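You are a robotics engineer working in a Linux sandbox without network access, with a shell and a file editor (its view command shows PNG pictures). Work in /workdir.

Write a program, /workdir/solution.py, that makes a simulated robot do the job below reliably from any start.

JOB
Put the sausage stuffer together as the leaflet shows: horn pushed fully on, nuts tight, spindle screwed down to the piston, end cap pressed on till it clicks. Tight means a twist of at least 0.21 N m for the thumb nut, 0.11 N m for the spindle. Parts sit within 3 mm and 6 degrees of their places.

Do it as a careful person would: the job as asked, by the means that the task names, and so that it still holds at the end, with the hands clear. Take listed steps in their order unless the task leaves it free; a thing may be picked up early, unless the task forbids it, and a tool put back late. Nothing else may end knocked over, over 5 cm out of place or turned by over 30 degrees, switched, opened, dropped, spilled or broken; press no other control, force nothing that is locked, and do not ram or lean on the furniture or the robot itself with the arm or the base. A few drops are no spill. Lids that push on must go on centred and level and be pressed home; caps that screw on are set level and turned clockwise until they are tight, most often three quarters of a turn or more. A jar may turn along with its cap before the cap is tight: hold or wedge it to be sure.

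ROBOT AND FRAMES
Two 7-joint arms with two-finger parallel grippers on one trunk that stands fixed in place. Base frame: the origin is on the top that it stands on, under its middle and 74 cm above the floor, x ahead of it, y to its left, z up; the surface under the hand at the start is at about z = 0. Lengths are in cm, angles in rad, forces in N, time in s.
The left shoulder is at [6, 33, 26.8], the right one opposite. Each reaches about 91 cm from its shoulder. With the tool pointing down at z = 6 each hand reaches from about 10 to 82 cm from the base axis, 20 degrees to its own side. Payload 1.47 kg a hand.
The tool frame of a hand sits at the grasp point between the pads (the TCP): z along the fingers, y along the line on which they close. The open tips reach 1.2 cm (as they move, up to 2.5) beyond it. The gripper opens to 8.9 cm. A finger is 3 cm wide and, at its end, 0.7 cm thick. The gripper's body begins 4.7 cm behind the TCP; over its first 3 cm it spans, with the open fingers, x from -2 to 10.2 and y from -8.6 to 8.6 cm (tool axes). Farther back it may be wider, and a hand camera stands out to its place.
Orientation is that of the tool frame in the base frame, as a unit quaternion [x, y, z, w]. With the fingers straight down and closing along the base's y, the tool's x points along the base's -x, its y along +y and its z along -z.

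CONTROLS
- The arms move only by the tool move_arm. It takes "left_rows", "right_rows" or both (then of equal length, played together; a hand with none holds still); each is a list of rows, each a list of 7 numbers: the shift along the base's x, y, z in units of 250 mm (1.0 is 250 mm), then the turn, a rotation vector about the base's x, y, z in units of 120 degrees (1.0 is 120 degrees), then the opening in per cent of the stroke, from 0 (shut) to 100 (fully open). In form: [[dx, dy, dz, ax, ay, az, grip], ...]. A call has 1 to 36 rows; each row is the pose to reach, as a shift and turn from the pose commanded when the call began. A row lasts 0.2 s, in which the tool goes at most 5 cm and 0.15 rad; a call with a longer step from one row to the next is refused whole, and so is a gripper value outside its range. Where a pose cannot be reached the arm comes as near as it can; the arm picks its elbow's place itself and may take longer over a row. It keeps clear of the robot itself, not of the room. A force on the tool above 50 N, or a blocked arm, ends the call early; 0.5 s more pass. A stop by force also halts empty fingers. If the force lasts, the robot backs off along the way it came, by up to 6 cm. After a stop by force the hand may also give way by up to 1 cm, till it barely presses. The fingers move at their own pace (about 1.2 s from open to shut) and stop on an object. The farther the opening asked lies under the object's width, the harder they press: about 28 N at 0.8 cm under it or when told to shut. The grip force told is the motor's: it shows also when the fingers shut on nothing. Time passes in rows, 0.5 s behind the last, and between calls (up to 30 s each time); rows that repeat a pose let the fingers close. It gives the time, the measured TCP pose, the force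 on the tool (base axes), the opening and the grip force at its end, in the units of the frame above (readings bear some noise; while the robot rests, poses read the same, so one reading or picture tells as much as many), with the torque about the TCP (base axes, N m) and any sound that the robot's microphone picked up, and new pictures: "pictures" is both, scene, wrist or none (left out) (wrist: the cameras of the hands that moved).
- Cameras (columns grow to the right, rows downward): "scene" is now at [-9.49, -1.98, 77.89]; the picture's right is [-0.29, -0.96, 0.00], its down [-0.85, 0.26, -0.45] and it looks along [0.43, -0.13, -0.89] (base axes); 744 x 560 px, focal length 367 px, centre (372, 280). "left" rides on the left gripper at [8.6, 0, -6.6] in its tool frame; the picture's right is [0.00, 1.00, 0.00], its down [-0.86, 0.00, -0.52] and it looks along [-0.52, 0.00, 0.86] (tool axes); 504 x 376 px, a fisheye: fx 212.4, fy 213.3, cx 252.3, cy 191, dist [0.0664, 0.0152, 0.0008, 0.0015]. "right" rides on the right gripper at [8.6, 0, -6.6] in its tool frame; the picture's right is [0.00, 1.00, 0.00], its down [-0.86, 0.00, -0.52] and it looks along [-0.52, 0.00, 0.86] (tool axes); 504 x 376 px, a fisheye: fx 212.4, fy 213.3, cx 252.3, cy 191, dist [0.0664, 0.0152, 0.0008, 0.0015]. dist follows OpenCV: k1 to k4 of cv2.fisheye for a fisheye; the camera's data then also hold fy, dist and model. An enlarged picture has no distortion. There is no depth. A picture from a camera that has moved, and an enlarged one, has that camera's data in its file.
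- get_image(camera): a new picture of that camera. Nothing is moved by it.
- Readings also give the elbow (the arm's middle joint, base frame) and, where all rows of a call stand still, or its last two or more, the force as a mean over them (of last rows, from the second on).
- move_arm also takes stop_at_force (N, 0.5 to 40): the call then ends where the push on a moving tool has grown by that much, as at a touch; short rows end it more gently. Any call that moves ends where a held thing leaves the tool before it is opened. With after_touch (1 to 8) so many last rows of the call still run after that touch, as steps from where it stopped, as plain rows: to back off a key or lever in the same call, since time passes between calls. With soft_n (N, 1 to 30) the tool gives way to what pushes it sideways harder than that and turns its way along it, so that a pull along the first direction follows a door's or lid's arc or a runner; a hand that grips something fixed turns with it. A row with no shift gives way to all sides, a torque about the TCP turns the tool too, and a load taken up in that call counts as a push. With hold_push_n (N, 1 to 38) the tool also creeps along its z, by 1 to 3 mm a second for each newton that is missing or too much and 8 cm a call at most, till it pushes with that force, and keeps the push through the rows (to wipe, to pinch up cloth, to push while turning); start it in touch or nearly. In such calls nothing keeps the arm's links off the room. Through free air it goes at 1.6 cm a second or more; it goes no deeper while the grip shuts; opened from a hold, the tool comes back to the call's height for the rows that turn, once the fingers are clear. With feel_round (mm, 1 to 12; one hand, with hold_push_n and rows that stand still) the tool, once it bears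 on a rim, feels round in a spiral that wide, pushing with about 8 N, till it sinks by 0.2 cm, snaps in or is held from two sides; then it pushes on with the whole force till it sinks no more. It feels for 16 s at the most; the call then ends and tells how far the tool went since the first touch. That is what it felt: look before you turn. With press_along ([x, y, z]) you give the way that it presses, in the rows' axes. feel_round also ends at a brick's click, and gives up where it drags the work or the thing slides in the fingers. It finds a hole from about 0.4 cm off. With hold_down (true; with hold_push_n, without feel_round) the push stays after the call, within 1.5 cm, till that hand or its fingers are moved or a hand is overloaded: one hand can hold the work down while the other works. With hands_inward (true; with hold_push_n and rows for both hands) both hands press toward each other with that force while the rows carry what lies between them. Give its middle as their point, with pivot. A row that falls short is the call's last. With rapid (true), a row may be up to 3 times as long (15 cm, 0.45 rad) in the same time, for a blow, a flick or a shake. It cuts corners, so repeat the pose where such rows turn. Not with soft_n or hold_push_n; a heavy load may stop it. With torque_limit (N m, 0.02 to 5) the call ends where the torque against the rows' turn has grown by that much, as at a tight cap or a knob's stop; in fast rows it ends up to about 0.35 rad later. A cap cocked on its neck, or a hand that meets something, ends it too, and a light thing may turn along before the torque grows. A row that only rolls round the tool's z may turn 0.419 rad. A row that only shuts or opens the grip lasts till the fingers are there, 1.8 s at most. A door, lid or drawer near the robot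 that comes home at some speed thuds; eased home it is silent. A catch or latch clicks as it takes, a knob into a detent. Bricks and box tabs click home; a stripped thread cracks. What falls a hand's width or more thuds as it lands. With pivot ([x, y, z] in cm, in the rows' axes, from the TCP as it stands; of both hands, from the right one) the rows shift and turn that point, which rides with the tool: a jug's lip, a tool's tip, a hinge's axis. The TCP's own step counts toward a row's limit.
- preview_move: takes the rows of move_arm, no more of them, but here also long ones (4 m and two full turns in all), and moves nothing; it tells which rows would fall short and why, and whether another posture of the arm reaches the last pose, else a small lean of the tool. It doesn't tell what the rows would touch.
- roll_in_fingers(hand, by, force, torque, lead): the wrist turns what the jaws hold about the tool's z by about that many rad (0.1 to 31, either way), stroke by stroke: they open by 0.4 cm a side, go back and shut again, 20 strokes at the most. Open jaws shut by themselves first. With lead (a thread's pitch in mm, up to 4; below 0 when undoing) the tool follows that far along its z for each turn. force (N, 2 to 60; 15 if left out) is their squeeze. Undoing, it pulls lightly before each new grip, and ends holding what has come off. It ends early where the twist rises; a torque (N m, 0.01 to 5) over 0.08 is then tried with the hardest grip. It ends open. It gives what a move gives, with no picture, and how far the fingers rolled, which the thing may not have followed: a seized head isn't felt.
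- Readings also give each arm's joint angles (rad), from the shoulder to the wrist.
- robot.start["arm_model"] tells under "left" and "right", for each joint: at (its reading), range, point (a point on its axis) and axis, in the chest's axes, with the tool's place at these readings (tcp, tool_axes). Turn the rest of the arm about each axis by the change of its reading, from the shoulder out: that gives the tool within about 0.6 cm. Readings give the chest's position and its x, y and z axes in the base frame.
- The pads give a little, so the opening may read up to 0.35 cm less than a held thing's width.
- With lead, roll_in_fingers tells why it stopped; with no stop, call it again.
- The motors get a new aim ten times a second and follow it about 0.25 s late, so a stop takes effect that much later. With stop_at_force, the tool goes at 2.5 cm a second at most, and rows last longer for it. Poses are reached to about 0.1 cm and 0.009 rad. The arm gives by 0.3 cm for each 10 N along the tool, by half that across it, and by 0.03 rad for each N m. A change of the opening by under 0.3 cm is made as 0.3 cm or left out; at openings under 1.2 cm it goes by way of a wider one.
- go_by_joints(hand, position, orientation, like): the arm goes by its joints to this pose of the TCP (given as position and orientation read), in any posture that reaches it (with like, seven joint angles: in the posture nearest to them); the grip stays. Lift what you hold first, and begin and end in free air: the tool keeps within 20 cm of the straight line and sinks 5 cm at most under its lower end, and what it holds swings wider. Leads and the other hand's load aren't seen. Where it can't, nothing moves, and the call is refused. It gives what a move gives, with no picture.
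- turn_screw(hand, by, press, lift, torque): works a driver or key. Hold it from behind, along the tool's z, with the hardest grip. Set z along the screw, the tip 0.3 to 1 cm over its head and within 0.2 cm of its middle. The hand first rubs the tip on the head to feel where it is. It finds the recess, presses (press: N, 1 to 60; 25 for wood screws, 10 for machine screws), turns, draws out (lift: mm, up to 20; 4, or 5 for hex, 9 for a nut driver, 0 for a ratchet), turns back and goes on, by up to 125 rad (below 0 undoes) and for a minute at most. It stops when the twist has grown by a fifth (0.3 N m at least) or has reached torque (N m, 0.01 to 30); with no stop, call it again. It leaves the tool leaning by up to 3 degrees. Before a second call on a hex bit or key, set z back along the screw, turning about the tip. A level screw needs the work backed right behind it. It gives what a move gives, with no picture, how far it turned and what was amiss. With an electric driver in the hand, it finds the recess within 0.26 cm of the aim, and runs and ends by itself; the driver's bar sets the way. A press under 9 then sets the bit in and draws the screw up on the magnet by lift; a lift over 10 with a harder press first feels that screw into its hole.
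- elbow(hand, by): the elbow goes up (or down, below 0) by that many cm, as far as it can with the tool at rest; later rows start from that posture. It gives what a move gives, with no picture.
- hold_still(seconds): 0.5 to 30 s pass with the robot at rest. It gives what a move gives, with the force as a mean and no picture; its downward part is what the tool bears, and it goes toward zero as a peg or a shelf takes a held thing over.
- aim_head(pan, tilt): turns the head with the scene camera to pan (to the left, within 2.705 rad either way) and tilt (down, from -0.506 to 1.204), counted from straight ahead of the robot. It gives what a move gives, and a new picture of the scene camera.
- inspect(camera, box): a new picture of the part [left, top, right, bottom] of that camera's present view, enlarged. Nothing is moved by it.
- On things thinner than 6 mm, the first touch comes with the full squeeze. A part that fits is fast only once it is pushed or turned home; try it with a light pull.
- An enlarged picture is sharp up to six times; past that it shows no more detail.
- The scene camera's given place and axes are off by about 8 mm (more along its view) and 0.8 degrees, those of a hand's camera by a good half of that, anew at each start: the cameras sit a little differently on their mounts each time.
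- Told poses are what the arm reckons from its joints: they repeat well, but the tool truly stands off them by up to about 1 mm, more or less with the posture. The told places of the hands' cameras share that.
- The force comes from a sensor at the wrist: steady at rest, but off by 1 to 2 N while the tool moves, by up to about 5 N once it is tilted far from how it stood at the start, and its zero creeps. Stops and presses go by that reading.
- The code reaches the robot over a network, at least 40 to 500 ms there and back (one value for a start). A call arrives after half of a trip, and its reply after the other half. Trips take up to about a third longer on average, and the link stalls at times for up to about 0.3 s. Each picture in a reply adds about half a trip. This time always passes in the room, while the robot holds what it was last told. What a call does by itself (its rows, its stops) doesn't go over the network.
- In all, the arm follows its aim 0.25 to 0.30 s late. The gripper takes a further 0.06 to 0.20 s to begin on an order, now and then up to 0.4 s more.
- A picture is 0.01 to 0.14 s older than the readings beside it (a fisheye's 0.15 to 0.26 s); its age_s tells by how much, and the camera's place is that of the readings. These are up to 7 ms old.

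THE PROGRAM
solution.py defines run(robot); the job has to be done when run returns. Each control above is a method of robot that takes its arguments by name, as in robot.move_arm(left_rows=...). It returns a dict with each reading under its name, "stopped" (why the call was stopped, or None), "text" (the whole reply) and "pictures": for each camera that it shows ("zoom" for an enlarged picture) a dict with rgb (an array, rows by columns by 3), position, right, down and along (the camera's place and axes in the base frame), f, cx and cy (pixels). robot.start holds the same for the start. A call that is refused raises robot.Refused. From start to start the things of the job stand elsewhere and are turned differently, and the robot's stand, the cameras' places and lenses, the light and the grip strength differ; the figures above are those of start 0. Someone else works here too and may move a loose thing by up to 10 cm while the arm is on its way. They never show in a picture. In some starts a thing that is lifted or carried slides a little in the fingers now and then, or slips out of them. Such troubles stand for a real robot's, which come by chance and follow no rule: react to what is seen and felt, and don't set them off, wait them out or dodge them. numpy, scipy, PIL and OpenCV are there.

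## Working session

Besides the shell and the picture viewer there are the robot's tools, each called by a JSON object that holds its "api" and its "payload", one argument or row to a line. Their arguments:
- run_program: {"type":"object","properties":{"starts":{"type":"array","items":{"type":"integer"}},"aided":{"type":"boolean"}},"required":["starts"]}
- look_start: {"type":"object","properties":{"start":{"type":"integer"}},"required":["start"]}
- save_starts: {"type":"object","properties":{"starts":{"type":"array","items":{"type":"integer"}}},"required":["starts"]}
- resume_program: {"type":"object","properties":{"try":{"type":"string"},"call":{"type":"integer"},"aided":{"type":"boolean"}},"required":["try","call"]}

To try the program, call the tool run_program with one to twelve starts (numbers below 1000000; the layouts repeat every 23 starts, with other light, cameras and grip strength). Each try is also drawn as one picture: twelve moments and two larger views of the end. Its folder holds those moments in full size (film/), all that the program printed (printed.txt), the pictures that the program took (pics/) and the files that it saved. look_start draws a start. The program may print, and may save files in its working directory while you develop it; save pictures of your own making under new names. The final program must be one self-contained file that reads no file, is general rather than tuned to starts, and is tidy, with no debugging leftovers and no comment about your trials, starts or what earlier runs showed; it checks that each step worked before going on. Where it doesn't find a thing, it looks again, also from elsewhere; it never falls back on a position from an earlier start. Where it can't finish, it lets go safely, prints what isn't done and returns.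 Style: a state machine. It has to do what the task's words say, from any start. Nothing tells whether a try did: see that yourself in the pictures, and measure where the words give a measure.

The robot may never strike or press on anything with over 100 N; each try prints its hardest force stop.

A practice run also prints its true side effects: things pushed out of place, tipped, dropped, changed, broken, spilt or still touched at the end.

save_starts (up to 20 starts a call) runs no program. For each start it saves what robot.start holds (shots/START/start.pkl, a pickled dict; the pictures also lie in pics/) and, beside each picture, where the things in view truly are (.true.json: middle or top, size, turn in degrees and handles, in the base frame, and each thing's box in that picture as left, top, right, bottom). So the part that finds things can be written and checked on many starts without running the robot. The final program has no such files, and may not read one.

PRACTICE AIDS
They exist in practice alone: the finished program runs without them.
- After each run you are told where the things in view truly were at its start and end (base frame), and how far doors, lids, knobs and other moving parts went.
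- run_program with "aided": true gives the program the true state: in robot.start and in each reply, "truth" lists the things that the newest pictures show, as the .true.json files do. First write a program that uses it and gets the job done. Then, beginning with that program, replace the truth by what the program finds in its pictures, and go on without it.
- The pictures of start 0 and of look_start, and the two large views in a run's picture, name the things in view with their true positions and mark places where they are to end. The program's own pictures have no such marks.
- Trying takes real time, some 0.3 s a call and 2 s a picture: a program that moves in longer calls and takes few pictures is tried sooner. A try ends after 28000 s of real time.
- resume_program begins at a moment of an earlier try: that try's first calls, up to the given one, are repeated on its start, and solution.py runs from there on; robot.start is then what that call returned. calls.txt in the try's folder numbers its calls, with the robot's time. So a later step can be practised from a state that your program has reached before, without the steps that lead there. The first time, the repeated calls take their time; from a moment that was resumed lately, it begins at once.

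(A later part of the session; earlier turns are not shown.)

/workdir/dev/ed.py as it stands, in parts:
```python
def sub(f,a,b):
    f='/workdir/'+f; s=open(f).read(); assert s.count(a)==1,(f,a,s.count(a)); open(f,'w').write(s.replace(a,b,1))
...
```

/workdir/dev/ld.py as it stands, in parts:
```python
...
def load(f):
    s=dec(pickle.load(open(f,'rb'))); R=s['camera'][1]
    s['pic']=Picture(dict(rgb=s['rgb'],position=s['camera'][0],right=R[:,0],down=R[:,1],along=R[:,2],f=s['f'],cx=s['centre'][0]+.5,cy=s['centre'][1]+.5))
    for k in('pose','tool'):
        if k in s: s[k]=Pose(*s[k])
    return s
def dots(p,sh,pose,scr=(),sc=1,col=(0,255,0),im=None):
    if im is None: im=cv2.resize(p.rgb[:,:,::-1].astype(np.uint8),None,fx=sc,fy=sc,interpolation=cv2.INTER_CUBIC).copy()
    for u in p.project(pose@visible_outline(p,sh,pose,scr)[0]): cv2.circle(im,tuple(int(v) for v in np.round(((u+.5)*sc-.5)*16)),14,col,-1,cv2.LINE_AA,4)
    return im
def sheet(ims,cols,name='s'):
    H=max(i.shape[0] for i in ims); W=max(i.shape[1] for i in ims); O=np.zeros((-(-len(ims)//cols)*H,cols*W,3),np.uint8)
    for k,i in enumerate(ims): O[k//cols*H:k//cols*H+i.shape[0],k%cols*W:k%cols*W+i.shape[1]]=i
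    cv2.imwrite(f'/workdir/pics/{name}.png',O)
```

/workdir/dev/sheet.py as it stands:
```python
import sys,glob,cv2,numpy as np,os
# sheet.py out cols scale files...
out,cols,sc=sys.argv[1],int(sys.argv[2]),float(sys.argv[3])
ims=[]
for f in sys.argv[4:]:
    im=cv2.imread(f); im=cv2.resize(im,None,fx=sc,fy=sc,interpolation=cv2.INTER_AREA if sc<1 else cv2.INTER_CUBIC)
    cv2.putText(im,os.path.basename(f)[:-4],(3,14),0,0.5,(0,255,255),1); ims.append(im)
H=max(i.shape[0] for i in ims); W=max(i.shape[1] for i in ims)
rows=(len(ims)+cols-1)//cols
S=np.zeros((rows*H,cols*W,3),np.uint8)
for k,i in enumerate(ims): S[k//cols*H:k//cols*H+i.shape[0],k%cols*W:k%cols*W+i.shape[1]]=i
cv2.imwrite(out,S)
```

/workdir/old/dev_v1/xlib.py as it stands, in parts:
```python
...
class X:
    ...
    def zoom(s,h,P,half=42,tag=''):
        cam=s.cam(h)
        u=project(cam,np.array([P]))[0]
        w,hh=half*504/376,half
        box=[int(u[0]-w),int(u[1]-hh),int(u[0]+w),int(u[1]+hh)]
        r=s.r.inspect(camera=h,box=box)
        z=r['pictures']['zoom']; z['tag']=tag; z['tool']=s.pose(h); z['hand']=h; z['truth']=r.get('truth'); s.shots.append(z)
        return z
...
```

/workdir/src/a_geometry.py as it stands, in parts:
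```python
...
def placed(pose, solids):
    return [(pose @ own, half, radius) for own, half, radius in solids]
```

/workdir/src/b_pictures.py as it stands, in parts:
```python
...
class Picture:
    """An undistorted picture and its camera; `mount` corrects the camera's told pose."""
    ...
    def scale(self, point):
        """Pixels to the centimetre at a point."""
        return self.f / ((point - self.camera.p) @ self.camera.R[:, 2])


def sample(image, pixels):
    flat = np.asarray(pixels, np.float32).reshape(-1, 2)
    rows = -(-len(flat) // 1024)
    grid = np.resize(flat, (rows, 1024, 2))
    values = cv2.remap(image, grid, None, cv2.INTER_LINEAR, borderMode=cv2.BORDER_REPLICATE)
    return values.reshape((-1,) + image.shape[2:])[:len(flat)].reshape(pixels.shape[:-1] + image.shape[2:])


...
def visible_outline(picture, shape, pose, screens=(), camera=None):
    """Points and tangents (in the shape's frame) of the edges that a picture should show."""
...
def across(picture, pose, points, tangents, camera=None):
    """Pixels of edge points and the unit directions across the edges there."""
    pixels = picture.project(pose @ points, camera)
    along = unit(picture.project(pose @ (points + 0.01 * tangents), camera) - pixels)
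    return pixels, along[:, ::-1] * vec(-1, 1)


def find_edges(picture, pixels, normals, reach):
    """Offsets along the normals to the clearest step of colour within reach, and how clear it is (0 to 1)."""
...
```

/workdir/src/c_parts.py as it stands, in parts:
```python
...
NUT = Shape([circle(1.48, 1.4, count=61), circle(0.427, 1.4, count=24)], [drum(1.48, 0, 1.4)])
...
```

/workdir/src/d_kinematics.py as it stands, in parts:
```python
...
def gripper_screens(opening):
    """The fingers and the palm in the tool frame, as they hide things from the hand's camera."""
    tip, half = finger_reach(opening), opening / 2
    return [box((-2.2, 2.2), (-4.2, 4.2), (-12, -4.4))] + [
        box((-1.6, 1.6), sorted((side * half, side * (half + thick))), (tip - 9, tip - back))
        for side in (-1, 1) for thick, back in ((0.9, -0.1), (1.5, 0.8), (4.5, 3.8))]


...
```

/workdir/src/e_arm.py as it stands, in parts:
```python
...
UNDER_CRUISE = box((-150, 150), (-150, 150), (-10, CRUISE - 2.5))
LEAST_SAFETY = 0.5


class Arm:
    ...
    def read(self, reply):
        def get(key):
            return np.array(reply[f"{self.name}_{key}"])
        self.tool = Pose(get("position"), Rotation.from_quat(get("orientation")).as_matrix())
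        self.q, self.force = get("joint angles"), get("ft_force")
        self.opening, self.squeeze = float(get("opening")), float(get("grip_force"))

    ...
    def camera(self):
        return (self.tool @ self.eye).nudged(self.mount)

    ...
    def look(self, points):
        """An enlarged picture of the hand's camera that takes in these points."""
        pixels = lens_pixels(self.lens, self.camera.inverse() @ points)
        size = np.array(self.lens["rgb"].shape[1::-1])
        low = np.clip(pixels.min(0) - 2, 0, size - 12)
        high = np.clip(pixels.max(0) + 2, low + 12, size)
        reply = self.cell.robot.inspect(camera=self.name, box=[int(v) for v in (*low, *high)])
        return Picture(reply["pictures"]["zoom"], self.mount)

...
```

```bash
cd /workdir; cat dev/wrap.py dev/build.py dev/ed.py dev/ld.py dev/mock.py dev/truth.py dev/devlib.py dev/x1.py; ls runs | tail -20; cat runs/026_start4/log.txt | tail -50
```

```text
# ---- dev wrapper: logging, checkpoints, aided search
class Counted:
    def __init__(s,robot,start,n): s.r=robot; s.start=start; s.n=n; s.Refused=robot.Refused; s.t=0; s.truth={}; s.last=None
    def __getattr__(s,name):
        def f(**k):
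            s.n+=1; r=getattr(s.r,name)(**k); s.t=r.get('time',s.t); s.last=r
            if 'truth' in r: s.seen=r['truth']
            if name in('move_arm','roll_in_fingers','go_by_joints'):
                h=k.get('hand') or ('left' if 'left_rows' in k else 'right')
                snd=[l for l in r['text'].split('\n') if 'sound' in l.lower() or 'click' in l.lower() or 'thud' in l.lower()]
                if r['stopped'] or snd or len(k)>1 and name!='go_by_joints' or sys._getframe(3).f_code.co_name=='drive':
                    log(f"   #{s.n} {name} {h}",' '.join(f'{a}={np.round(b,2)}' for a,b in k.items() if 'rows' not in a and a!='hand'),'->',(r['stopped'] or '').split(';')[0].replace('stopped in','').replace('the force on the tool changed by as much as was asked','force'),np.round(r[h+'_position'],2),'F',r[h+'_ft_force'],'M',r[h+'_moment'],'open',r[h+'_opening'],r[h+'_grip_force'],*snd)
            return r
        return f
LOG=open('log.txt','w')
def log(*a): print(*a,file=LOG,flush=True)
def enc(v):
    if isinstance(v,Pose): return ('@Pose',v.p,v.R)
    if isinstance(v,Arm): return ('@Arm',v.name)
    if isinstance(v,Step): return ('@Step',v.name)
    if isinstance(v,dict): return {k:enc(x) for k,x in v.items()}
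    if isinstance(v,list): return [enc(x) for x in v]
    return v
def dec(v,cell):
    if isinstance(v,tuple) and v and isinstance(v[0],str):
        if v[0]=='@Pose': return Pose(v[1],v[2])
        if v[0]=='@Arm': return cell.arms[v[1]]
        if v[0]=='@Step': return next(s for s in STEPS if s.name==v[1])
    if isinstance(v,dict): return {k:dec(x,cell) for k,x in v.items()}
    if isinstance(v,list): return [dec(x,cell) for x in v]
    return v
def fields(o,*skip): return enc({k:v for k,v in o.__dict__.items() if k not in skip and not callable(v)})
def picdata(p): return dict(rgb=p.rgb.astype(np.uint8),told=(p.told.p,p.told.R),camera=(p.camera.p,p.camera.R),f=p.f,centre=p.centre)
_look=Arm.look
def look(s,p): LAST['pic']=_look(s,p); return LAST['pic']
Arm.look=look; LAST={}
def keep(j,shape,Q,skip,who):
    p=LAST.pop('pic',None); n=j.cell.robot.n; name=j.step.name if j.todo else 'end'
    if p is None: return
    im=p.rgb[:,:,::-1].astype(np.uint8).copy()
    for u in p.project(Q@visible_outline(p,shape,Q,j.screens(*skip))[0]): cv2.circle(im,tuple(int(v) for v in np.round(u*16)),16,(0,255,0),-1,cv2.LINE_AA,4)
    cv2.imwrite(f"v{n:04d}_{name.replace(' ','')}_{who}.jpg",im,[1,92])
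    pickle.dump(dict(picdata(p),step=name,who=who,pose=(Q.p,Q.R),tool=(j.arm.tool.p,j.arm.tool.R),opening=j.arm.opening,poses=enc(j.scene.poses)),open(f'p{n:04d}.pkl','wb'))
class AidScene(Scene):
    def find(s,skip):
        s.clear_view(); pic=s.overview(); r=s.cell.robot; T=truth_poses(r.r.aim_head(pan=0.,tilt=1.2)['truth']); r.n+=1
        pickle.dump(dict(picdata(pic),truth=enc(T),q={h:a.q for h,a in s.cell.arms.items()},table=enc(s.cell.table)),open(f'm{r.n:04d}.pkl','wb'))
        if not s.poses:
            sys.path.insert(0,'/workdir/dev'); from truth import layout
            L=[truth_poses(layout(n)) for n in range(23)]; s.poses=dict(min(L,key=lambda P:np.linalg.norm(P['base'].p-T['base'].p)+np.linalg.norm(P['leaflet'].p-T.get('leaflet',P['leaflet']).p)))
            off=vec(.6,-.5,0); s.poses={k:P.shifted(off) for k,P in s.poses.items()}
        else:
            for k in s.lost:
                if k in T and k!=skip:
                    c=[T[j] for j in T if j[-3:]==k[-3:] and T[j].p[2]<3]
                    if k in s.rides_on.values(): s.move(k,T[k])
                    elif c: s.poses[k]=min(c,key=lambda P:np.linalg.norm(P.p-s.poses[k].p))
        s.lost=set()
class DevJob(Job):
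    def see(s,shape,poses,*a,**k):
        Q,sup=super().see(shape,poses,*a,**k); d=poses[0].inverse()@Q; keep(s,shape,Q,a[0],sys._getframe(1).f_code.co_name)
        log(f"   #{s.cell.robot.n} {sys._getframe(1).f_code.co_name} sup {sup:.2f} d",d.p.round(2),np.degrees(turn_of(d.R)).round(1),'at',Q.p.round(2),round(np.degrees(Q.yaw),1)); return Q,sup
    def checkpoint(s,name):
        r=s.cell.robot; log(f"#{r.n} t={r.t:.0f} real={time.time()-T0:.0f} {s.step.name if s.todo else ''} {name} {s.arm.name if s.arm else ''}")
        pickle.dump(dict(state=name,job=fields(s,'cell','scene'),scene=fields(s.scene,'cell'),table=enc(s.cell.table),head=s.cell.head,calls=s.cell.calls,
            arms={h:fields(a,'cell','chain','lens') for h,a in s.cell.arms.items()}),open(f'ck{r.n:04d}.pkl','wb'))
def traced(name):
    def f(s):
        s.checkpoint(name)
        if STOP and (s.step.name if s.todo else '',name)==STOP: return None
        try: return getattr(Job,name)(s)
        except Trouble as e: log('   TROUBLE',e); raise
    f.__name__=name; setattr(DevJob,name,f)
for _n in STATES: traced(_n)
def run(robot):
    global JOB,T0
    T0=time.time(); state=None
    if RESUME:
        d,n=RESUME; d=glob.glob(f'/workdir/runs/{d}*')[0]; start=pickle.load(open(d+'/start.pkl','rb')); ck=pickle.load(open(f'{d}/ck{n:04d}.pkl','rb'))
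    else: start,n=dict(robot.start),0
    pickle.dump(start,open('start.pkl','wb'))
    j=JOB=DevJob(Counted(robot,start,n))
    if AIDED: j.scene=AidScene(j.cell)
    if RESUME:
        c=j.cell; j.__dict__.update(dec(ck['job'],c)); j.scene.__dict__.update(dec(ck['scene'],c)); c.head,c.calls=ck['head'],ck['calls']
        if ck['table']: c.set_table(dec(ck['table'],c))
        for h,a in c.arms.items(): a.__dict__.update(dec(ck['arms'][h],c))
        state=getattr(j,ck['state'])
    if 'experiment' in globals(): return experiment(j)
    j.run(state); print('calls',j.cell.robot.n,'t',j.cell.robot.t,'real',round(time.time()-T0))
"""python dev/build.py final | dev [aid] [resume=022_start4:123] [stop=cap:align] [x=dev/x1.py]"""
import sys,glob,ast,re
src=''.join(open(f).read() for f in sorted(glob.glob('/workdir/src/*.py')))
a=sys.argv[1:]; o=dict(x.split('=') for x in a if '=' in x)
if a[0]!='final':
    states=re.findall(r'    def (\w+)\(self\)',src.split('# ---- states')[1]); states=[s for s in states if re.search(rf'self\.{s}\b(?!\()',src)]
    r=o.get('resume','').split(':')
    src+=open('/workdir/dev/devlib.py').read()+f"\nAIDED={'aid' in a}; RESUME={(r[0],int(r[1])) if r[0] else None}; STOP={tuple(o['stop'].split(':')) if 'stop' in o else None}; STATES={states}\n"+open('/workdir/dev/wrap.py').read()
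    if 'x' in o: src+=open('/workdir/'+o['x']).read()
ast.parse(src); open('/workdir/solution.py','w').write(src); print(len(src.split('\n')),'lines')
def sub(f,a,b):
    f='/workdir/'+f; s=open(f).read(); assert s.count(a)==1,(f,a,s.count(a)); open(f,'w').write(s.replace(a,b,1))
def between(f,a,b,new):
    f='/workdir/'+f; s=open(f).read(); i=s.index(a); j=s.index(b,i) if b else len(s); open(f,'w').write(s[:i]+new+s[j:])
A,B,C,D,E,F,G=['src/'+x for x in 'a_geometry.py b_pictures.py c_parts.py d_kinematics.py e_arm.py f_scene.py g_job.py'.split()]
import pickle,sys,time,glob
for f in sorted(glob.glob('/workdir/src/*.py'))+['/workdir/dev/devlib.py']: exec(compile(open(f).read(),f,'exec'))
def dec(v):
    if isinstance(v,tuple) and v and isinstance(v[0],str) and v[0]=='@Pose': return Pose(v[1],v[2])
    if isinstance(v,dict): return {k:dec(x) for k,x in v.items()}
    if isinstance(v,list): return [dec(x) for x in v]
    return v
def load(f):
    s=dec(pickle.load(open(f,'rb'))); R=s['camera'][1]
    s['pic']=Picture(dict(rgb=s['rgb'],position=s['camera'][0],right=R[:,0],down=R[:,1],along=R[:,2],f=s['f'],cx=s['centre'][0]+.5,cy=s['centre'][1]+.5))
    for k in('pose','tool'):
        if k in s: s[k]=Pose(*s[k])
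    return s
def dots(p,sh,pose,scr=(),sc=1,col=(0,255,0),im=None):
    if im is None: im=cv2.resize(p.rgb[:,:,::-1].astype(np.uint8),None,fx=sc,fy=sc,interpolation=cv2.INTER_CUBIC).copy()
    for u in p.project(pose@visible_outline(p,sh,pose,scr)[0]): cv2.circle(im,tuple(int(v) for v in np.round(((u+.5)*sc-.5)*16)),14,col,-1,cv2.LINE_AA,4)
    return im
def sheet(ims,cols,name='s'):
    H=max(i.shape[0] for i in ims); W=max(i.shape[1] for i in ims); O=np.zeros((-(-len(ims)//cols)*H,cols*W,3),np.uint8)
    for k,i in enumerate(ims): O[k//cols*H:k//cols*H+i.shape[0],k%cols*W:k%cols*W+i.shape[1]]=i
    cv2.imwrite(f'/workdir/pics/{name}.png',O)
"""Kinematic mock: checks planning on all layouts.  python dev/mock.py [starts]"""
import sys
for f in ('src/a_geometry','src/b_pictures','src/c_parts','src/d_kinematics','src/e_arm','src/f_scene','src/g_job','dev/devlib'): exec(compile(open(f'/workdir/{f}.py').read(),f,'exec'))
sys.path.insert(0,'/workdir/dev'); from truth import layout
class Mock:
    class Refused(Exception): pass
    def __init__(s,n):
        s.start=pickle.load(open(f'/workdir/shots/{n%23}/start.pkl','rb')); s.r=dict(s.start); s.legs=0; s.t=0
        s.ch={h:Chain(s.start['arm_model'][h],np.array(s.start['chest position']),1 if h=='right' else -1) for h in HANDS}
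        s.width=None
        for h in HANDS: s.setq(h,np.array(s.r[f'{h}_joint angles']))
    def setq(s,h,q):
        P=s.ch[h].pose(q); s.r[f'{h}_joint angles']=q; s.r[f'{h}_position']=P.p; s.r[f'{h}_orientation']=Rotation.from_matrix(P.R).as_quat()
    def out(s,**k): return {**s.r,'stopped':None,'text':'',**k}
    def go_by_joints(s,hand,position,like,orientation): s.setq(hand,np.array(like)); s.legs+=1; return s.out()
    def hold_still(s,seconds): return s.out()
    def aim_head(s,**k): return s.out()
    def roll_in_fingers(s,hand,**k): return s.out(stopped='torque')
    def move_arm(s,left_rows=None,right_rows=None,**o):
        h='left' if left_rows else 'right'; rows=np.array(left_rows or right_rows); ch=s.ch[h]; q=s.r[f'{h}_joint angles'].copy(); P=ch.pose(q)
        d=np.diff(np.r_[np.zeros((1,7)),rows],axis=0); assert len(rows)<=36 and np.linalg.norm(d[:,:3],axis=1).max()<=.2001 and np.linalg.norm(d[:,3:6],axis=1).max()<=.15/2.094
        for r in rows:
            p=P.p+25*r[:3]; R=turn(r[3:6]*2*PI/3)@P.R
            for _ in range(6):
                pts,ax,at,has=[a[0] for a in ch.forward(q[None])]
                q+=np.linalg.pinv(np.c_[np.cross(ax,at-pts),ax].T)@np.r_[p-at,turn_of(R@has.T)]
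            if ch.slack(q)<0: print('   LIMIT',h,q.round(2))
        s.setq(h,q); g=rows[-1,6]/100*STROKE; s.r[f'{h}_opening']=max(g,s.width()) if g<s.width() else g; s.r[f'{h}_grip_force']=28*(g<s.width())
        return s.out()
class MScene(Scene):
    def find(s,skip):
        if s.cell.table is None: s.cell.set_table(find_table(Picture(s.cell.robot.start['pictures']['scene'])))
        s.clear_view(); s.poses=dict(s.truth); s.lost=set()
class MJob(Job):
    def see(s,shape,poses,*a,**k): return poses[0],1.
    def see_on_seat(s,*a): return 0.
    def calibrate(s):
        global adjust
        adjust=lambda *a:(np.zeros(12),1.); Arm.look=lambda s,p:Picture(s.lens)
        return super().calibrate()
    def brace(s):
        try: return super().brace()
        except Trouble as e:
            if 'bear' in str(e): return s.align
            raise
    def insert(s):
        s.arm.move(s.aim(s.step.travel)); return s.screw if s.step.pitch else s.release
    def take(s):
        c=s.rate_taking(s.arm,[s.grasp])[0][0]; t=s.scene.poses[s.step.name]@s.grasp; lean=PI-t.tilt
        s.log.append(f"{s.step.name[:6]}:{s.arm.name[0]}"+(f"/{lean:.2f}" if lean>.05 else '')+(f"(c{c-6*lean:.0f})" if c-6*lean>3 else ''))
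        if len(s.log)>24: print('LOOP',' '.join(s.log)); return None
        return super().take()
    def carry(s):
        c=s.rate_putting(s.arm,[s.held.inverse()])[0][0]
        if c>4: s.log.append(f'[put c{c:.0f}]')
        return super().carry()
if __name__=='__main__':
  for a in sys.argv[1:] or range(23):
    n=int(a); t0=time.time(); r=Mock(n); j=MJob(r); j.scene=MScene(j.cell); j.log=[]; r.width=lambda:j.step.width
    j.scene.truth=truth_poses(layout(n))
    if n>=23:
        rng=np.random.default_rng(n)
        for k in rng.permutation([k for k in SHAPES if k not in('base','leaflet','horn','spindle')])[:4]:
            for _ in range(50):
                P=j.scene.truth[k].shifted(heading(rng.uniform(0,7))*rng.uniform(4,10)); j.scene.poses=j.scene.truth; pts=P@SHAPES[k].outline(50*UP)[0]
                T=find_table(Picture(r.start['pictures']['scene'])) if not hasattr(r,'T') else r.T; r.T=T
                if Solids(j.scene.solids(k,*(('horn','spindle') if k=='rest' else ()))+MAST+[drum(6.3,0,30,6,33),drum(6.3,0,30,6,-33)]).distance(pts).min()>2 and (np.abs(T.inverse()@pts)[:,:2]<vec(*TABLE_HALF)-4).all() and pts[:,0].min()>3: j.scene.move(k,P); break
        j.scene.poses={}
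    print('==',n,end=' '); j.run(); print('  ',' '.join(j.log),'legs',r.legs,'cpu',round(time.time()-t0),flush=True)
import json,numpy as np
def layout(s):
    T={}
    for c in ['scene','right','left']:
        for t in json.load(open(f'/workdir/shots/{s%23}/pics/000_{c}.true.json'))['things']:
            T[(t['name'],tuple(t['centre']))]=t
    return list(T.values())


# ---- development only
import pickle,time,sys,glob,os
np.set_printoptions(suppress=True,linewidth=170,precision=3)
NM={'stuffer base':'base','stuffer barrel':'barrel','parts rest':'rest','drip dish':'dish','end cap':'cap','spacer ring':'ring','stuffing horn':'horn','thumb nut':'first nut'}
def truth_pose(t):
    P=Pose.flat(*t['centre'][:2],t['foot_top_z'][0],np.radians(t['yaw']))
    return P@Pose({'stuffer barrel':(0,1.7,0),'crank':(-3.1,0,0),'stuffing horn':(0,0,1.27)}.get(t['name'],(0,0,0)))
def truth_poses(truth):
    P={}
    for t in truth:
        k=NM.get(t['name'],t['name'])
        if k=='first nut' and k in P: k='second nut'
        if k in SHAPES and k not in P: P[k]=truth_pose(t)
    return P
def experiment(j):
    a=j.arm; h=a.other; way=-j.back; j.cell.rest(); F0=a.force.copy(); p0=a.tool.p.copy()
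    print('F0',F0,'helper',h.tool.p,h.force,'lean',PI-h.tool.tilt,PI-a.tool.tilt)
    a.move(a.tool.shifted(0.6*way),.3,rest=1)
    for i in range(45):
        F=a.force-F0; ax=-F@way; side=F+ax*way
        print(i,'short %.2f ax %.1f'%(j.short(),ax),'side',side.round(1),'M',j.cell.robot.last[a.name+'_moment'],'dp',(a.tool.p-p0).round(2),'| h',h.tool.p.round(2),h.force)
        if ax>34: break
        s=(0.1*way if np.linalg.norm(side)<4 else 0)+0.015*side
        j.cell.call('move_arm',**{a.name+'_rows':[[*(s/25).tolist(),0,0,0,0]]*2})
    a.press(way,1,rows=8); j.cell.rest(); j.see_load(); print('short',j.short())
    j.let_go(); a.rise(); print(j.see_on_seat(0,1.2))
018_start4
019_start4
020_start4
021_start23
021_start24
021_start25
021_start26
021_start28
021_start31
021_start34
021_start41
022_start4
023_start0
023_start1
023_start4
024_start0
024_start1
024_start4
025_start1
026_start4
#186 t=274 real=8 crossbar align right
   #189 see_load sup 0.71 d [-0.02  0.06  0.08] [ 0.  -0.1  0.8] at [39.8   3.65 20.31] 112.1
   #190 see_seat sup 0.99 d [-0.03 -0.05 -0.01] [0.  0.  0.3] at [33.77  4.   15.8 ] -93.2
#193 t=282 real=19 crossbar insert right
   #194 move_arm right stop_at_force=12 soft_n=1.5 ->  row 17 (right hand): force [33.88  4.   15.63] F [-0.1, 0.3, -0.1] M [0.0, -0.02, 0.01] open 3.2 28.0
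   #196 see_load sup 0.65 d [-0.04  0.02  0.01] [-0.  -0.  -0.1] at [33.87  4.04 13.56] 89.3
#196 t=287 real=31 crossbar release right
   #199 see_on_seat sup 0.74 d [0.04 0.08 0.02] [0. 0. 0.] at [33.84  3.95 13.01] -93.2
#199 t=290 real=36 first nut approach right
   #206 see_lying sup 0.58 d [0.01 0.08 0.  ] [0. 0. 0.] at [ 20.46 -27.35   0.  ] 122.0
#206 t=302 real=45 first nut take left
   #207 move_arm left stop_at_force=8 ->  [ 20.36 -27.43   6.28] F [-0.3, -0.2, -0.2] M [0.03, -0.03, -0.01] open 4.97 0.1
   #208 see_lying sup 0.49 d [0.01 0.01 0.  ] [0. 0. 0.] at [ 20.44 -27.34   0.  ] 122.0
   TROUBLE it isn't where it was
#208 t=308 real=49 first nut recover left
#209 t=309 real=51 first nut approach left
#209 t=309 real=51 first nut survey left
#219 t=318 real=66 first nut approach left
   #224 see_lying sup 0.56 d [0.03 0.14 0.  ] [0. 0. 0.] at [ 20.46 -27.35   0.  ] 122.0
#224 t=326 real=71 first nut take left
   #225 move_arm left stop_at_force=8 ->  [ 20.47 -27.37   6.24] F [-0.1, 0.0, -0.3] M [0.01, -0.02, 0.01] open 4.97 0.0
   #226 see_lying sup 0.49 d [0.01 0.05 0.  ] [0. 0. 0.] at [ 20.42 -27.37   0.  ] 122.0
   TROUBLE it isn't where it was
#226 t=332 real=75 first nut recover left
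#227 t=334 real=76 first nut approach left
#227 t=334 real=76 first nut survey left
#237 t=343 real=91 first nut approach left
   #242 see_lying sup 0.56 d [0.06 0.16 0.  ] [0. 0. 0.] at [ 20.44 -27.34   0.  ] 122.0
#242 t=351 real=97 first nut take left
   #243 move_arm left stop_at_force=8 ->  [ 20.44 -27.3    6.25] F [0.1, -0.2, -0.3] M [0.04, 0.02, -0.01] open 4.97 0.0
   #244 see_lying sup 0.45 d [-0.   -0.01  0.  ] [0. 0. 0.] at [ 20.45 -27.33   0.  ] 122.0
   TROUBLE it isn't where it was
#244 t=356 real=101 first nut recover left
#245 t=358 real=103 first nut approach left
#245 t=358 real=103 first nut survey left
#255 t=367 real=119 first nut approach left
   #260 see_lying sup 0.57 d [0.05 0.17 0.  ] [0. 0. 0.] at [ 20.43 -27.35   0.  ] 122.0
#260 t=374 real=125 first nut take left
   #261 move_arm left stop_at_force=8 ->  [ 20.47 -27.33   6.22] F [0.0, 0.0, -0.3] M [0.0, -0.01, 0.0] open 4.97 0.1
   #262 see_lying sup 0.46 d [-0.03 -0.02  0.  ] [0. 0. 0.] at [ 20.46 -27.36   0.  ] 122.0
   TROUBLE it isn't where it was
#262 t=380 real=129 first nut recover left
#263 t=381 real=130 first nut approach left
#263 t=381 real=130 first nut survey left
#275 t=393 real=149 first nut approach left
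   TROUBLE the left arm finds no clear route
#276 t=397 real=154 first nut recover left
#277 t=402 real=157 first nut approach left
   TROUBLE the left arm finds no clear route
#278 t=403 real=162 first nut give_up left
```

```bash
cd /workdir; cat > dev/t7.py <<'E'
exec(open('/workdir/dev/ld.py').read())
ims=[]
for n in (206,208):
    s=load(f'runs/026_start4/p{n:04d}.pkl'); p=s['pic']
    ims.append(p.rgb[:,:,::-1].astype(np.uint8).copy())
    pts,tan=visible_outline(p,NUT,s['pose'],placed(s['tool'],gripper_screens(s['opening'])))
    px,nm=across(p,s['pose'],pts,tan); off,cl=find_edges(p,px,nm,2.5)
    print(n,p.scale(s['pose'].p),p.f,len(pts)); print(off.round(1)); print(cl.round(2))
    ims.append(dots(p,NUT,s['pose']))
sheet(ims,2)
E
python dev/t7.py
```

```text
206 70.63854810302442 1736.9 85
[-0.4  1.9 -1.1 -1.3  2.  -0.3  2.   1.8 -1.3  1.6 -0.3  1.8  2.   0.   1.8  0.2 -0.8 -0.5 -1.5  0.6 -1.4  1.2  1.4 -1.3  0.5  0.7  0.8  0.3 -1.6 -0.   0.6 -1.4  1.2
 -0.6  1.4  1.1  0.1  0.9 -1.5 -0.7  1.4 -1.5  0.8 -1.6  1.4  1.6 -1.4  1.1  1.  -1.1  1.7 -1.3  1.1  0.8  1.3  1.9 -1.2  0.6  1.4 -1.3  1.8  0.2  0.   0.4  0.1  0.4
  0.4 -0.1 -0.2  0.2 -0.   0.  -0.2  0.   0.2  0.1 -0.2 -0.2  0.2 -0.2  0.   0.   0.3  0.   0.1]
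[0.95 0.96 0.95 0.96 0.96 0.95 0.96 0.94 0.96 0.93 0.93 0.92 0.92 0.89 0.9  0.85 0.89 0.83 0.87 0.82 0.86 0.86 0.88 0.85 0.83 0.83 0.84 0.85 0.85 0.83 0.88 0.91 0.92
 0.92 0.91 0.9  0.88 0.89 0.93 0.91 0.92 0.93 0.89 0.92 0.91 0.94 0.94 0.93 0.91 0.91 0.91 0.92 0.86 0.89 0.9  0.93 0.92 0.88 0.93 0.94 0.94 0.99 0.99 0.99 0.98 0.98
 0.98 0.98 0.98 0.98 0.99 0.99 0.98 0.98 0.99 0.98 0.98 0.98 0.97 0.98 0.98 0.98 0.99 0.99 0.99]
208 101.8211302260287 1670.1 85
[-1.4  2.3 -1.8 -2.   2.4 -1.   2.6  2.4 -2.2  2.3 -0.6  2.4  2.7 -0.8  2.6 -0.5 -1.8 -0.8 -2.4  0.9 -2.3  1.7  1.9 -1.9  0.8  0.8  1.2  0.3 -2.   0.1  1.  -2.1  1.5
 -1.3  1.6  1.1  0.1  1.1 -2.3 -1.1  1.8 -2.5  1.1 -2.7  1.9  2.  -2.7  1.5  0.4 -2.2  2.2 -2.5  1.2  0.9  1.6  2.2 -1.9  0.4  1.6 -2.2  2.2  0.4  0.   0.7  0.2  0.7
  0.7  0.  -0.2  0.5 -0.1  0.2 -0.2 -0.2  0.3  0.1 -0.4 -0.5  0.1 -0.2 -0.4 -0.2  0.4 -0.1  0. ]
[0.93 0.94 0.95 0.95 0.95 0.95 0.96 0.95 0.96 0.95 0.91 0.94 0.93 0.9  0.91 0.81 0.84 0.79 0.85 0.81 0.86 0.88 0.94 0.95 0.93 0.94 0.94 0.95 0.96 0.94 0.94 0.92 0.85
 0.84 0.86 0.88 0.93 0.94 0.95 0.93 0.94 0.95 0.94 0.95 0.93 0.94 0.94 0.92 0.88 0.92 0.92 0.94 0.88 0.92 0.93 0.94 0.93 0.89 0.91 0.94 0.93 0.98 0.98 0.98 0.99 0.99
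 0.99 0.99 0.99 0.99 0.99 0.99 0.99 0.99 0.99 0.99 0.99 0.99 0.99 0.99 0.99 0.98 0.98 0.98 0.98]
```

View /workdir/pics/s.png

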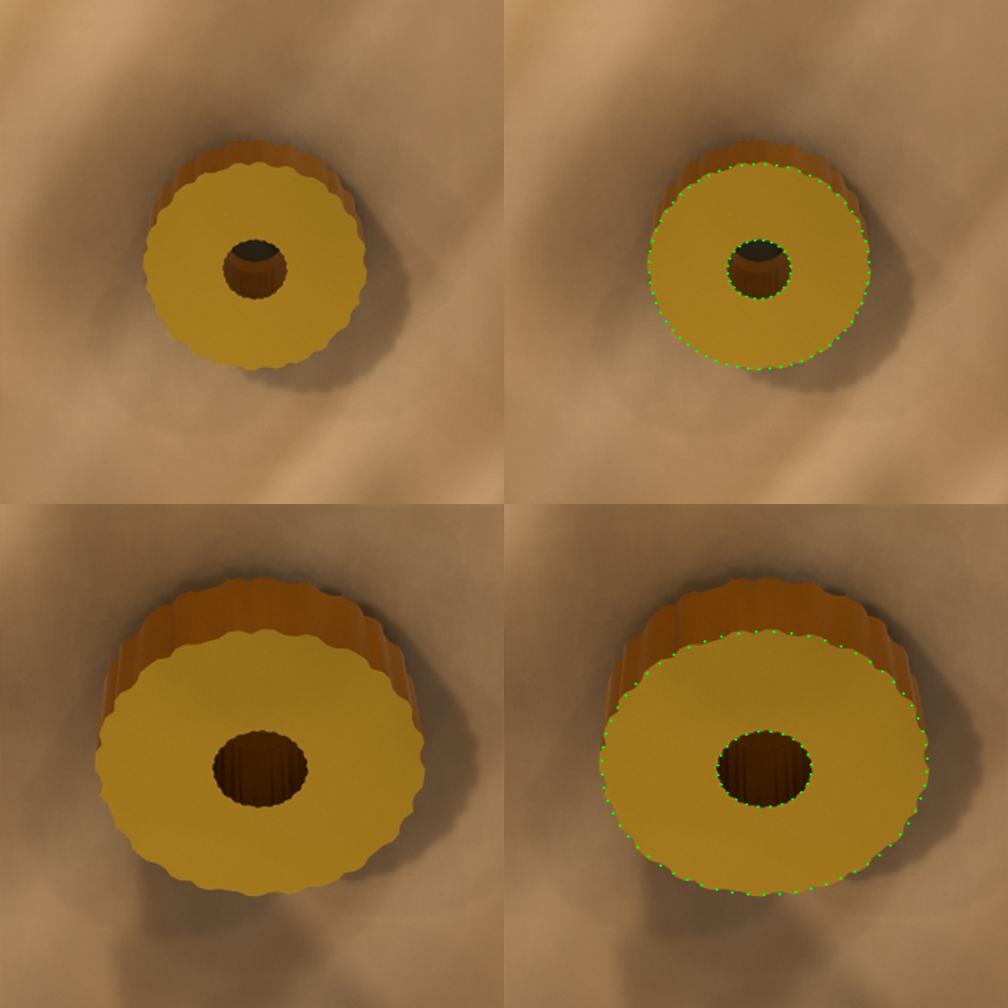

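```bash
cd /workdir; python - <<'E'
exec(open('dev/ed.py').read())
sub(B,'''def sample(image, pixels):''','''def resized(data, factor):
    rgb = cv2.resize(np.asarray(data["rgb"], np.float32), None, fx=factor, fy=factor,
                     interpolation=cv2.INTER_AREA if factor < 1 else cv2.INTER_LINEAR)
    return {**data, "rgb": rgb, **{key: factor * data[key] for key in ("f", "cx", "cy")}}


def sample(image, pixels):''')
sub(E,'''        reply = self.cell.robot.inspect(camera=self.name, box=[int(v) for v in (*low, *high)])
        return Picture(reply["pictures"]["zoom"], self.mount)''','''        zoom = self.cell.robot.inspect(camera=self.name, box=[int(v) for v in (*low, *high)])["pictures"]["zoom"]
        distance = np.median(np.linalg.norm(points - self.camera.p, axis=1))
        return Picture(resized(zoom, min(1.0, FINEST * distance / zoom["f"])), self.mount)''')
sub(E,'''LEAST_SAFETY = 0.5
''','''LEAST_SAFETY = 0.5
FINEST = 38.0       # pixels to the centimetre; finer pictures show knurls and bevels that the outlines leave out
''')
E
python dev/build.py dev aid resume=026_start4:199
```

```text
1629 lines
```

{"api": "resume_program", "payload": {
  "try": "026_start4",
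  "call": 199,
  "aided": true
}}

```text
start 4: the program ran to its end; ended at 1016 s after 165 calls; force stops 0; side effects: none; picture: runs/027_start4/film.png
truly, at the start (base frame, cm): stuffer base middle [29.3, 4.2, 7.9], turned -93.0 degrees; drip dish middle [39.4, -23.7, 1.1], turned 152.0 degrees; stuffer barrel middle [27.7, -15.0, 5.0], turned -8.0 degrees; stuffing horn middle [34.4, 27.5, 2.7], turned -79.0 degrees; piston middle [17.9, -11.7, 2.1], turned -125.0 degrees; crossbar middle [36.3, -41.8, 0.6], turned -88.0 degrees; spacer ring middle [44.4, 37.6, 0.4], turned 20.0 degrees; crank middle [49.8, 28.9, 2.2], turned -176.0 degrees; thumb nut middle [20.6, -27.3, 0.7], turned 122.0 degrees; thumb nut middle [41.6, -9.2, 0.7], turned 101.0 degrees; spindle middle [35.6, 21.1, 6.6], turned -79.0 degrees; end cap middle [15.7, 29.2, 0.9], turned 4.0 degrees; leaflet middle [57.7, -7.5, 13.3], turned -94.0 degrees; parts rest middle [34.9, 24.5, 1.6], turned -79.0 degrees
truly, at the end (base frame, cm): stuffer base middle [29.3, 4.2, 7.9], turned -93.0 degrees; drip dish middle [23.0, 4.5, 2.1], turned -153.0 degrees; stuffer barrel middle [32.2, 4.1, 6.0], turned -94.0 degrees; stuffing horn middle [25.7, 4.5, 5.2], turned -93.0 degrees; piston middle [33.9, 3.9, 9.9], turned -124.0 degrees; crossbar middle [33.9, 4.1, 13.6], turned -93.0 degrees; spacer ring middle [33.9, 4.0, 21.3], turned -33.0 degrees; crank middle [33.8, 0.7, 23.6], turned -93.0 degrees; thumb nut middle [33.5, -1.8, 14.9], turned 129.0 degrees; thumb nut middle [34.1, 9.8, 14.9], turned 106.0 degrees; spindle middle [33.9, 4.1, 18.0], turned -93.0 degrees; end cap middle [15.7, 29.2, 0.9], turned 4.0 degrees; leaflet middle [57.7, -7.5, 13.3], turned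 -94.0 degrees; parts rest middle [34.9, 24.5, 1.6], turned -79.0 degrees
crank: it doesn't sit on its seat
Not done: crank, cap
calls 364 t 1016.2 real 961
```

```bash
cd /workdir; cat runs/027_start4/log.txt | cut -c1-260; ls runs/027_start4
```

```text
#199 t=0 real=0 first nut approach right
   #206 see_lying sup 0.95 d [0.03 0.1  0.  ] [0. 0. 0.] at [ 20.43 -27.34   0.  ] 122.0
#206 t=301 real=8 first nut take left
   #207 move_arm left stop_at_force=8 ->  [ 20.42 -27.31   6.2 ] F [0.0, 0.2, -0.4] M [-0.03, 0.02, 0.0] open 4.97 0.1
   #208 see_lying sup 0.96 d [-0.07 -0.13  0.  ] [0. 0. 0.] at [ 20.58 -27.33   0.  ] 122.0
   #209 move_arm left stop_at_force=8 ->  [ 20.61 -27.33   2.81] F [-0.4, -0.4, 0.0] M [0.06, -0.06, 0.0] open 4.97 0.1
#211 t=313 real=19 first nut carry left
#212 t=315 real=21 first nut align left
   #215 see_load sup 0.86 d [-0.01 -0.04 -0.13] [ 0.   0.6 -0. ] at [33.54 -1.88 20.71] -88.4
   #216 see_seat sup 0.70 d [-0.09  0.05 -0.  ] [0.  0.  0.1] at [33.49 -1.88 15.79] 146.9
#219 t=322 real=30 first nut insert left
   #220 move_arm left stop_at_force=10.0 soft_n=1.5 ->  row 9 (left hand): force [33.53 -1.86 17.78] F [-0.4, 0.0, 0.4] M [0.01, -0.03, -0.01] open 3.01 27.7
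   #222 see_load sup 0.93 d [-0.04  0.    0.14] [-0.  -0.2  0. ] at [33.58 -1.89 15.58] -7.4
#222 t=326 real=36 first nut screw left
   #227 roll_in_fingers left lead=1.25 torque=0.33 by=31.0 ->  [33.47 -1.86 17.4 ] F [0.0, -0.3, -0.3] M [0.05, -0.01, 0.0] open 4.48 0.1
   #229 see_on_seat sup 0.92 d [ 0.03 -0.03 -0.05] [0. 0. 0.] at [33.48 -1.84 14.61] 146.9
   #231 roll_in_fingers left lead=1.25 torque=0.33 by=28.58 ->  [33.46 -1.82 17.  ] F [0.0, -0.5, -0.4] M [0.07, -0.01, 0.0] open 4.48 0.2
   #233 see_on_seat sup 0.91 d [ 0.04 -0.03  0.08] [0. 0. 0.] at [33.47 -1.83 14.29] 146.9
   #237 roll_in_fingers left lead=1.25 torque=0.33 by=12.58 ->  [33.5  -1.82 16.76] F [0.2, 0.1, 0.1] M [-0.02, 0.01, -0.01] open 4.52 0.0
   #239 see_on_seat sup 0.94 d [ 0.04 -0.01  0.11] [0. 0. 0.] at [33.46 -1.85 14.16] 146.9
   #241 roll_in_fingers left lead=1.25 torque=0.33 by=7.54 -> the twist at the wrist rose to the torque asked for [33.5  -1.83 16.83] F [0.1, 0.1, 0.2] M [-0.02, 0.01, 0.01] open 4.39 0.0
   #243 see_on_seat sup 0.94 d [ 0.03 -0.05  0.18] [0. 0. 0.] at [33.49 -1.82 14.21] 146.9
#243 t=549 real=382 first nut release left
   #246 see_on_seat sup 0.96 d [ 0.01 -0.04  0.03] [0. 0. 0.] at [33.5  -1.83 14.22] 146.9
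#246 t=552 real=384 second nut approach left
   #250 see_lying sup 0.99 d [-0.04  0.    0.  ] [0. 0. 0.] at [41.54 -9.25  0.  ] 101.0
#250 t=556 real=392 second nut take left
   #251 move_arm left stop_at_force=8 ->  [41.55 -9.25  6.21] F [0.4, 0.0, 0.1] M [0.0, 0.04, 0.01] open 5.0 0.0
   #252 see_lying sup 1.00 d [ 0.02 -0.01  0.  ] [0. 0. 0.] at [41.55 -9.23  0.  ] 101.0
   #253 move_arm left stop_at_force=8 ->  [41.56 -9.22  2.83] F [0.3, -0.3, 0.4] M [0.05, 0.03, 0.0] open 5.0 0.1
#255 t=567 real=402 second nut carry left
#256 t=569 real=405 second nut align left
   #259 see_load sup 0.91 d [-0.04 -0.    0.  ] [ 0.1 -0.4  0. ] at [34.13  9.63 20.61] 115.1
   #260 see_seat sup 0.57 d [ 0.08  0.04 -0.  ] [0.  0.  0.6] at [34.05  9.76 15.79] 117.5
#263 t=575 real=413 second nut insert left
   #264 move_arm left stop_at_force=10.0 soft_n=1.5 ->  row 9 (left hand): force [34.04  9.75 17.75] F [0.6, 0.0, 0.6] M [0.04, 0.08, 0.0] open 3.01 28.0
   #266 see_load sup 0.91 d [ 0.02 -0.01  0.  ] [ 0.  -0.5  0. ] at [34.07  9.76 15.68] 70.5
#266 t=579 real=420 second nut screw left
   #269 roll_in_fingers left lead=1.25 torque=0.33 by=31.0 ->  [34.03  9.74 17.34] F [-0.2, -0.4, -0.2] M [0.06, -0.04, 0.0] open 4.48 0.0
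   #271 see_on_seat sup 0.95 d [-0.01  0.02 -0.03] [0. 0. 0.] at [34.03  9.75 14.56] 117.5
   #273 roll_in_fingers left lead=1.25 torque=0.33 by=25.76 ->  [34.05  9.74 16.99] F [0.3, -0.3, -0.1] M [0.05, 0.04, 0.0] open 4.48 0.0
   #275 see_on_seat sup 0.93 d [-0.    0.05  0.06] [0. 0. 0.] at [34.01  9.74 14.26] 117.5
   #277 roll_in_fingers left lead=1.25 torque=0.33 by=10.94 -> the twist at the wrist rose to the torque asked for [34.04  9.76 16.86] F [0.5, -0.3, 0.1] M [0.05, 0.06, 0.0] open 4.52 0.0
   #279 see_on_seat sup 0.89 d [0.   0.02 0.15] [0. 0. 0.] at [34.03  9.76 14.21] 117.5
#279 t=743 real=651 second nut release left
   #282 see_on_seat sup 0.96 d [-0.02  0.04  0.04] [0. 0. 0.] at [34.03  9.73 14.23] 117.5
#282 t=745 real=653 spindle approach left
   #286 see_lying sup 0.88 d [-0.08 -0.04  0.  ] [0. 0. 0.] at [35.52 21.01  0.8 ] -78.7
#286 t=751 real=658 spindle take left
   #287 move_arm left stop_at_force=8 ->  [35.43 21.01 14.09] F [0.3, -0.2, -0.1] M [0.03, 0.03, 0.0] open 4.81 0.1
   #288 see_lying sup 0.94 d [-0.   -0.03  0.  ] [0. 0. 0.] at [35.5  21.01  0.8 ] -78.7
   #289 move_arm left stop_at_force=8 ->  [35.54 21.04 10.59] F [0.3, -0.1, -0.2] M [0.03, 0.04, 0.0] open 4.81 0.0
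#291 t=762 real=666 spindle carry left
#293 t=766 real=670 spindle align left
   #296 see_load sup 0.85 d [-0.01 -0.04 -0.01] [ 0.1 -0.3  0. ] at [33.85  3.87 24.87] -4.1
   #297 see_seat sup 0.76 d [ 0.   -0.01 -0.  ] [ 0.   0.  -0.5] at [33.78  3.97 14.19] -93.0
#298 t=770 real=675 spindle insert left
   #299 move_arm left stop_at_force=10.0 soft_n=1.5 ->  row 10 (left hand): force [33.81  4.03 22.95] F [-0.3, 0.4, 0.2] M [0.04, -0.01, 0.01] open 2.81 27.9
   #301 see_load sup 0.86 d [ 0.02  0.   -0.01] [ 0.2  0.9 -0. ] at [33.77  4.05 20.88] -23.3
#301 t=774 real=682 spindle screw left
   #304 roll_in_fingers left lead=1.75 torque=0.22 by=31.0 ->  [33.84  4.03 22.46] F [0.3, -0.6, -0.3] M [0.09, 0.04, 0.0] open 4.16 0.1
   #306 see_on_seat sup 0.94 d [-0.07 -0.04  0.07] [0. 0. 0.] at [33.75  4.04 12.78] -93.0
   #308 roll_in_fingers left lead=1.75 torque=0.22 by=26.49 ->  [33.82  4.07 22.08] F [0.0, -0.4, 0.0] M [0.06, 0.0, 0.01] open 4.19 0.1
   #310 see_on_seat sup 0.92 d [-0.09 -0.04  0.04] [0. 0. 0.] at [33.75  4.06 12.34] -93.0
   #314 roll_in_fingers left lead=1.75 torque=0.22 by=10.72 -> the twist at the wrist rose to the torque asked for [33.83  4.03 21.86] F [0.1, -0.6, 0.0] M [0.09, 0.01, 0.0] open 4.16 0.0
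   #316 see_on_seat sup 0.87 d [ 0.02 -0.04  0.1 ] [0. 0. 0.] at [33.74  3.95 12.21] -93.0
#316 t=947 real=891 spindle release left
   #319 see_on_seat sup 0.91 d [-0.03 -0.05  0.03] [0. 0. 0.] at [33.74  4.   12.22] -93.0
   #320 turn_spindle_frame sup 0.75 d [ 0.02 -0.04  0.  ] [ 0.   0.  -0.6] at [33.74  3.96 12.19] -93.1
#320 t=950 real=894 ring approach left
   #324 see_lying sup 0.98 d [ 0.05 -0.08  0.  ] [0. 0. 0.] at [44.41 37.53  0.  ] 20.0
#324 t=954 real=898 ring take left
   #325 move_arm left stop_at_force=8 ->  [44.38 37.48  6.15] F [0.1, -0.6, -0.3] M [0.1, 0.01, 0.01] open 4.55 0.0
   #326 see_lying sup 0.99 d [-0.    0.01  0.  ] [0. 0. 0.] at [44.4  37.53  0.  ] 20.0
   #327 move_arm left stop_at_force=8 ->  [44.43 37.51  2.7 ] F [0.3, -0.7, 0.2] M [0.12, 0.05, 0.01] open 4.55 0.0
#329 t=966 real=905 ring carry left
#331 t=969 real=908 ring align left
   #334 see_load sup 0.89 d [-0.01  0.01  0.  ] [-0.  -0.3  0. ] at [33.87  4.06 28.36] 136.6
   #335 see_seat sup 0.86 d [-0.04  0.01  0.  ] [0. 0. 0.] at [33.76  4.   23.79] -33.1
#336 t=974 real=913 ring insert left
   #337 move_arm left stop_at_force=10.0 soft_n=1.5 ->  [33.84  3.99 23.61] F [0.8, -0.9, 4.9] M [0.17, 0.1, 0.0] open 2.59 28.0
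   #339 see_load sup 0.86 d [-0.   -0.02  0.  ] [-0.   0.2 -0. ] at [33.87  3.96 21.52] -121.4
#339 t=979 real=920 ring release left
   #342 see_on_seat sup 0.94 d [ 0.09  0.01 -0.05] [0. 0. 0.] at [33.84  3.96 20.94] -33.1
#342 t=982 real=924 crank approach left
   #347 see_lying sup 0.86 d [-0.04  0.08  0.  ] [ 0.   0.  -0.6] at [52.88 29.02  0.  ] -176.6
#347 t=989 real=929 crank take left
   #348 move_arm left stop_at_force=8 ->  [52.84 29.03  6.16] F [0.4, -0.5, -0.2] M [0.08, 0.05, 0.01] open 4.28 0.0
   #349 see_lying sup 0.83 d [ 0.   -0.02  0.  ] [0. 0. 0.] at [52.87 29.04  0.  ] -176.5
   #350 move_arm left stop_at_force=8 ->  [52.91 29.    2.66] F [0.3, -0.5, 0.0] M [0.08, 0.04, 0.0] open 4.28 0.0
#352 t=1002 real=938 crank carry left
#353 t=1005 real=942 crank align left
   #356 see_load sup 0.74 d [ 0.   -0.02  0.06] [ 0.  -0.5  0.6] at [33.74  4.06 28.28] -3.6
   #357 see_seat sup 0.72 d [-0.07  0.06 -0.  ] [0. 0. 0.] at [33.82  4.07 23.79] -93.1
#358 t=1009 real=947 crank insert left
   #359 move_arm left stop_at_force=10.0 soft_n=1.5 ->  [33.85  4.06 24.36] F [1.2, -1.2, 2.7] M [0.04, 0.06, 0.01] open 2.32 27.8
   #361 see_load sup 0.73 d [ 0.02 -0.02 -0.06] [ 0.   0.2 -0.1] at [33.83  4.08 22.33] -138.5
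#361 t=1014 real=957 crank release left
   #364 see_on_seat sup 0.35 d [-0.07  0.02 -0.6 ] [0. 0. 0.] at [33.85  4.14 21.19] -93.1
   TROUBLE it doesn't sit on its seat
#364 t=1016 real=961 crank recover left
#364 t=1016 real=961 crank give_up left
calls.txt
ck0199.pkl
ck0206.pkl
ck0211.pkl
ck0212.pkl
ck0219.pkl
ck0222.pkl
ck0243.pkl
ck0246.pkl
ck0250.pkl
ck0255.pkl
ck0256.pkl
ck0263.pkl
ck0266.pkl
ck0279.pkl
ck0282.pkl
ck0286.pkl
ck0291.pkl
ck0293.pkl
ck0298.pkl
ck0301.pkl
ck0316.pkl
ck0320.pkl
ck0324.pkl
ck0329.pkl
ck0331.pkl
ck0336.pkl
ck0339.pkl
ck0342.pkl
ck0347.pkl
ck0352.pkl
ck0353.pkl
ck0358.pkl
ck0361.pkl
ck0364.pkl
film
film.png
log.txt
p0206.pkl
p0208.pkl
p0215.pkl
p0216.pkl
p0222.pkl
p0229.pkl
p0233.pkl
p0239.pkl
p0243.pkl
p0246.pkl
p0250.pkl
p0252.pkl
p0259.pkl
p0260.pkl
p0266.pkl
p0271.pkl
p0275.pkl
p0279.pkl
p0282.pkl
p0286.pkl
p0288.pkl
p0296.pkl
p0297.pkl
p0301.pkl
p0306.pkl
p0310.pkl
p0316.pkl
p0319.pkl
p0320.pkl
p0324.pkl
p0326.pkl
p0334.pkl
p0335.pkl
p0339.pkl
p0342.pkl
p0347.pkl
p0349.pkl
p0356.pkl
p0357.pkl
p0361.pkl
p0364.pkl
pics
printed.txt
solution.py
start.pkl
v0206_firstnut_see_lying.jpg
v0208_firstnut_see_lying.jpg
v0215_firstnut_see_load.jpg
v0216_firstnut_see_seat.jpg
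v0222_firstnut_see_load.jpg
v0229_firstnut_see_on_seat.jpg
v0233_firstnut_see_on_seat.jpg
v0239_firstnut_see_on_seat.jpg
v0243_firstnut_see_on_seat.jpg
v0246_firstnut_see_on_seat.jpg
v0250_secondnut_see_lying.jpg
v0252_secondnut_see_lying.jpg
v0259_secondnut_see_load.jpg
v0260_secondnut_see_seat.jpg
v0266_secondnut_see_load.jpg
v0271_secondnut_see_on_seat.jpg
v0275_secondnut_see_on_seat.jpg
v0279_secondnut_see_on_seat.jpg
v0282_secondnut_see_on_seat.jpg
v0286_spindle_see_lying.jpg
v0288_spindle_see_lying.jpg
v0296_spindle_see_load.jpg
v0297_spindle_see_seat.jpg
v0301_spindle_see_load.jpg
v0306_spindle_see_on_seat.jpg
v0310_spindle_see_on_seat.jpg
v0316_spindle_see_on_seat.jpg
v0319_spindle_see_on_seat.jpg
v0320_spindle_turn_spindle_frame.jpg
v0324_ring_see_lying.jpg
v0326_ring_see_lying.jpg
v0334_ring_see_load.jpg
v0335_ring_see_seat.jpg
v0339_ring_see_load.jpg
v0342_ring_see_on_seat.jpg
v0347_crank_see_lying.jpg
v0349_crank_see_lying.jpg
v0356_crank_see_load.jpg
v0357_crank_see_seat.jpg
v0361_crank_see_load.jpg
v0364_crank_see_on_seat.jpg
```

```bash
cd /workdir; python dev/sheet.py pics/s.png 3 1 runs/027_start4/v0356*.jpg runs/027_start4/v0357*.jpg runs/027_start4/v0361*.jpg runs/027_start4/v0364*.jpg runs/027_start4/v0320*.jpg runs/027_start4/v0342*.jpg; ls runs/027_start4/film
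```

```text
00_267s.png
01_282s.png
02_315s.png
03_393s.png
04_460s.png
05_553s.png
06_647s.png
07_751s.png
08_839s.png
09_904s.png
10_1005s.png
11_1016s.png
```

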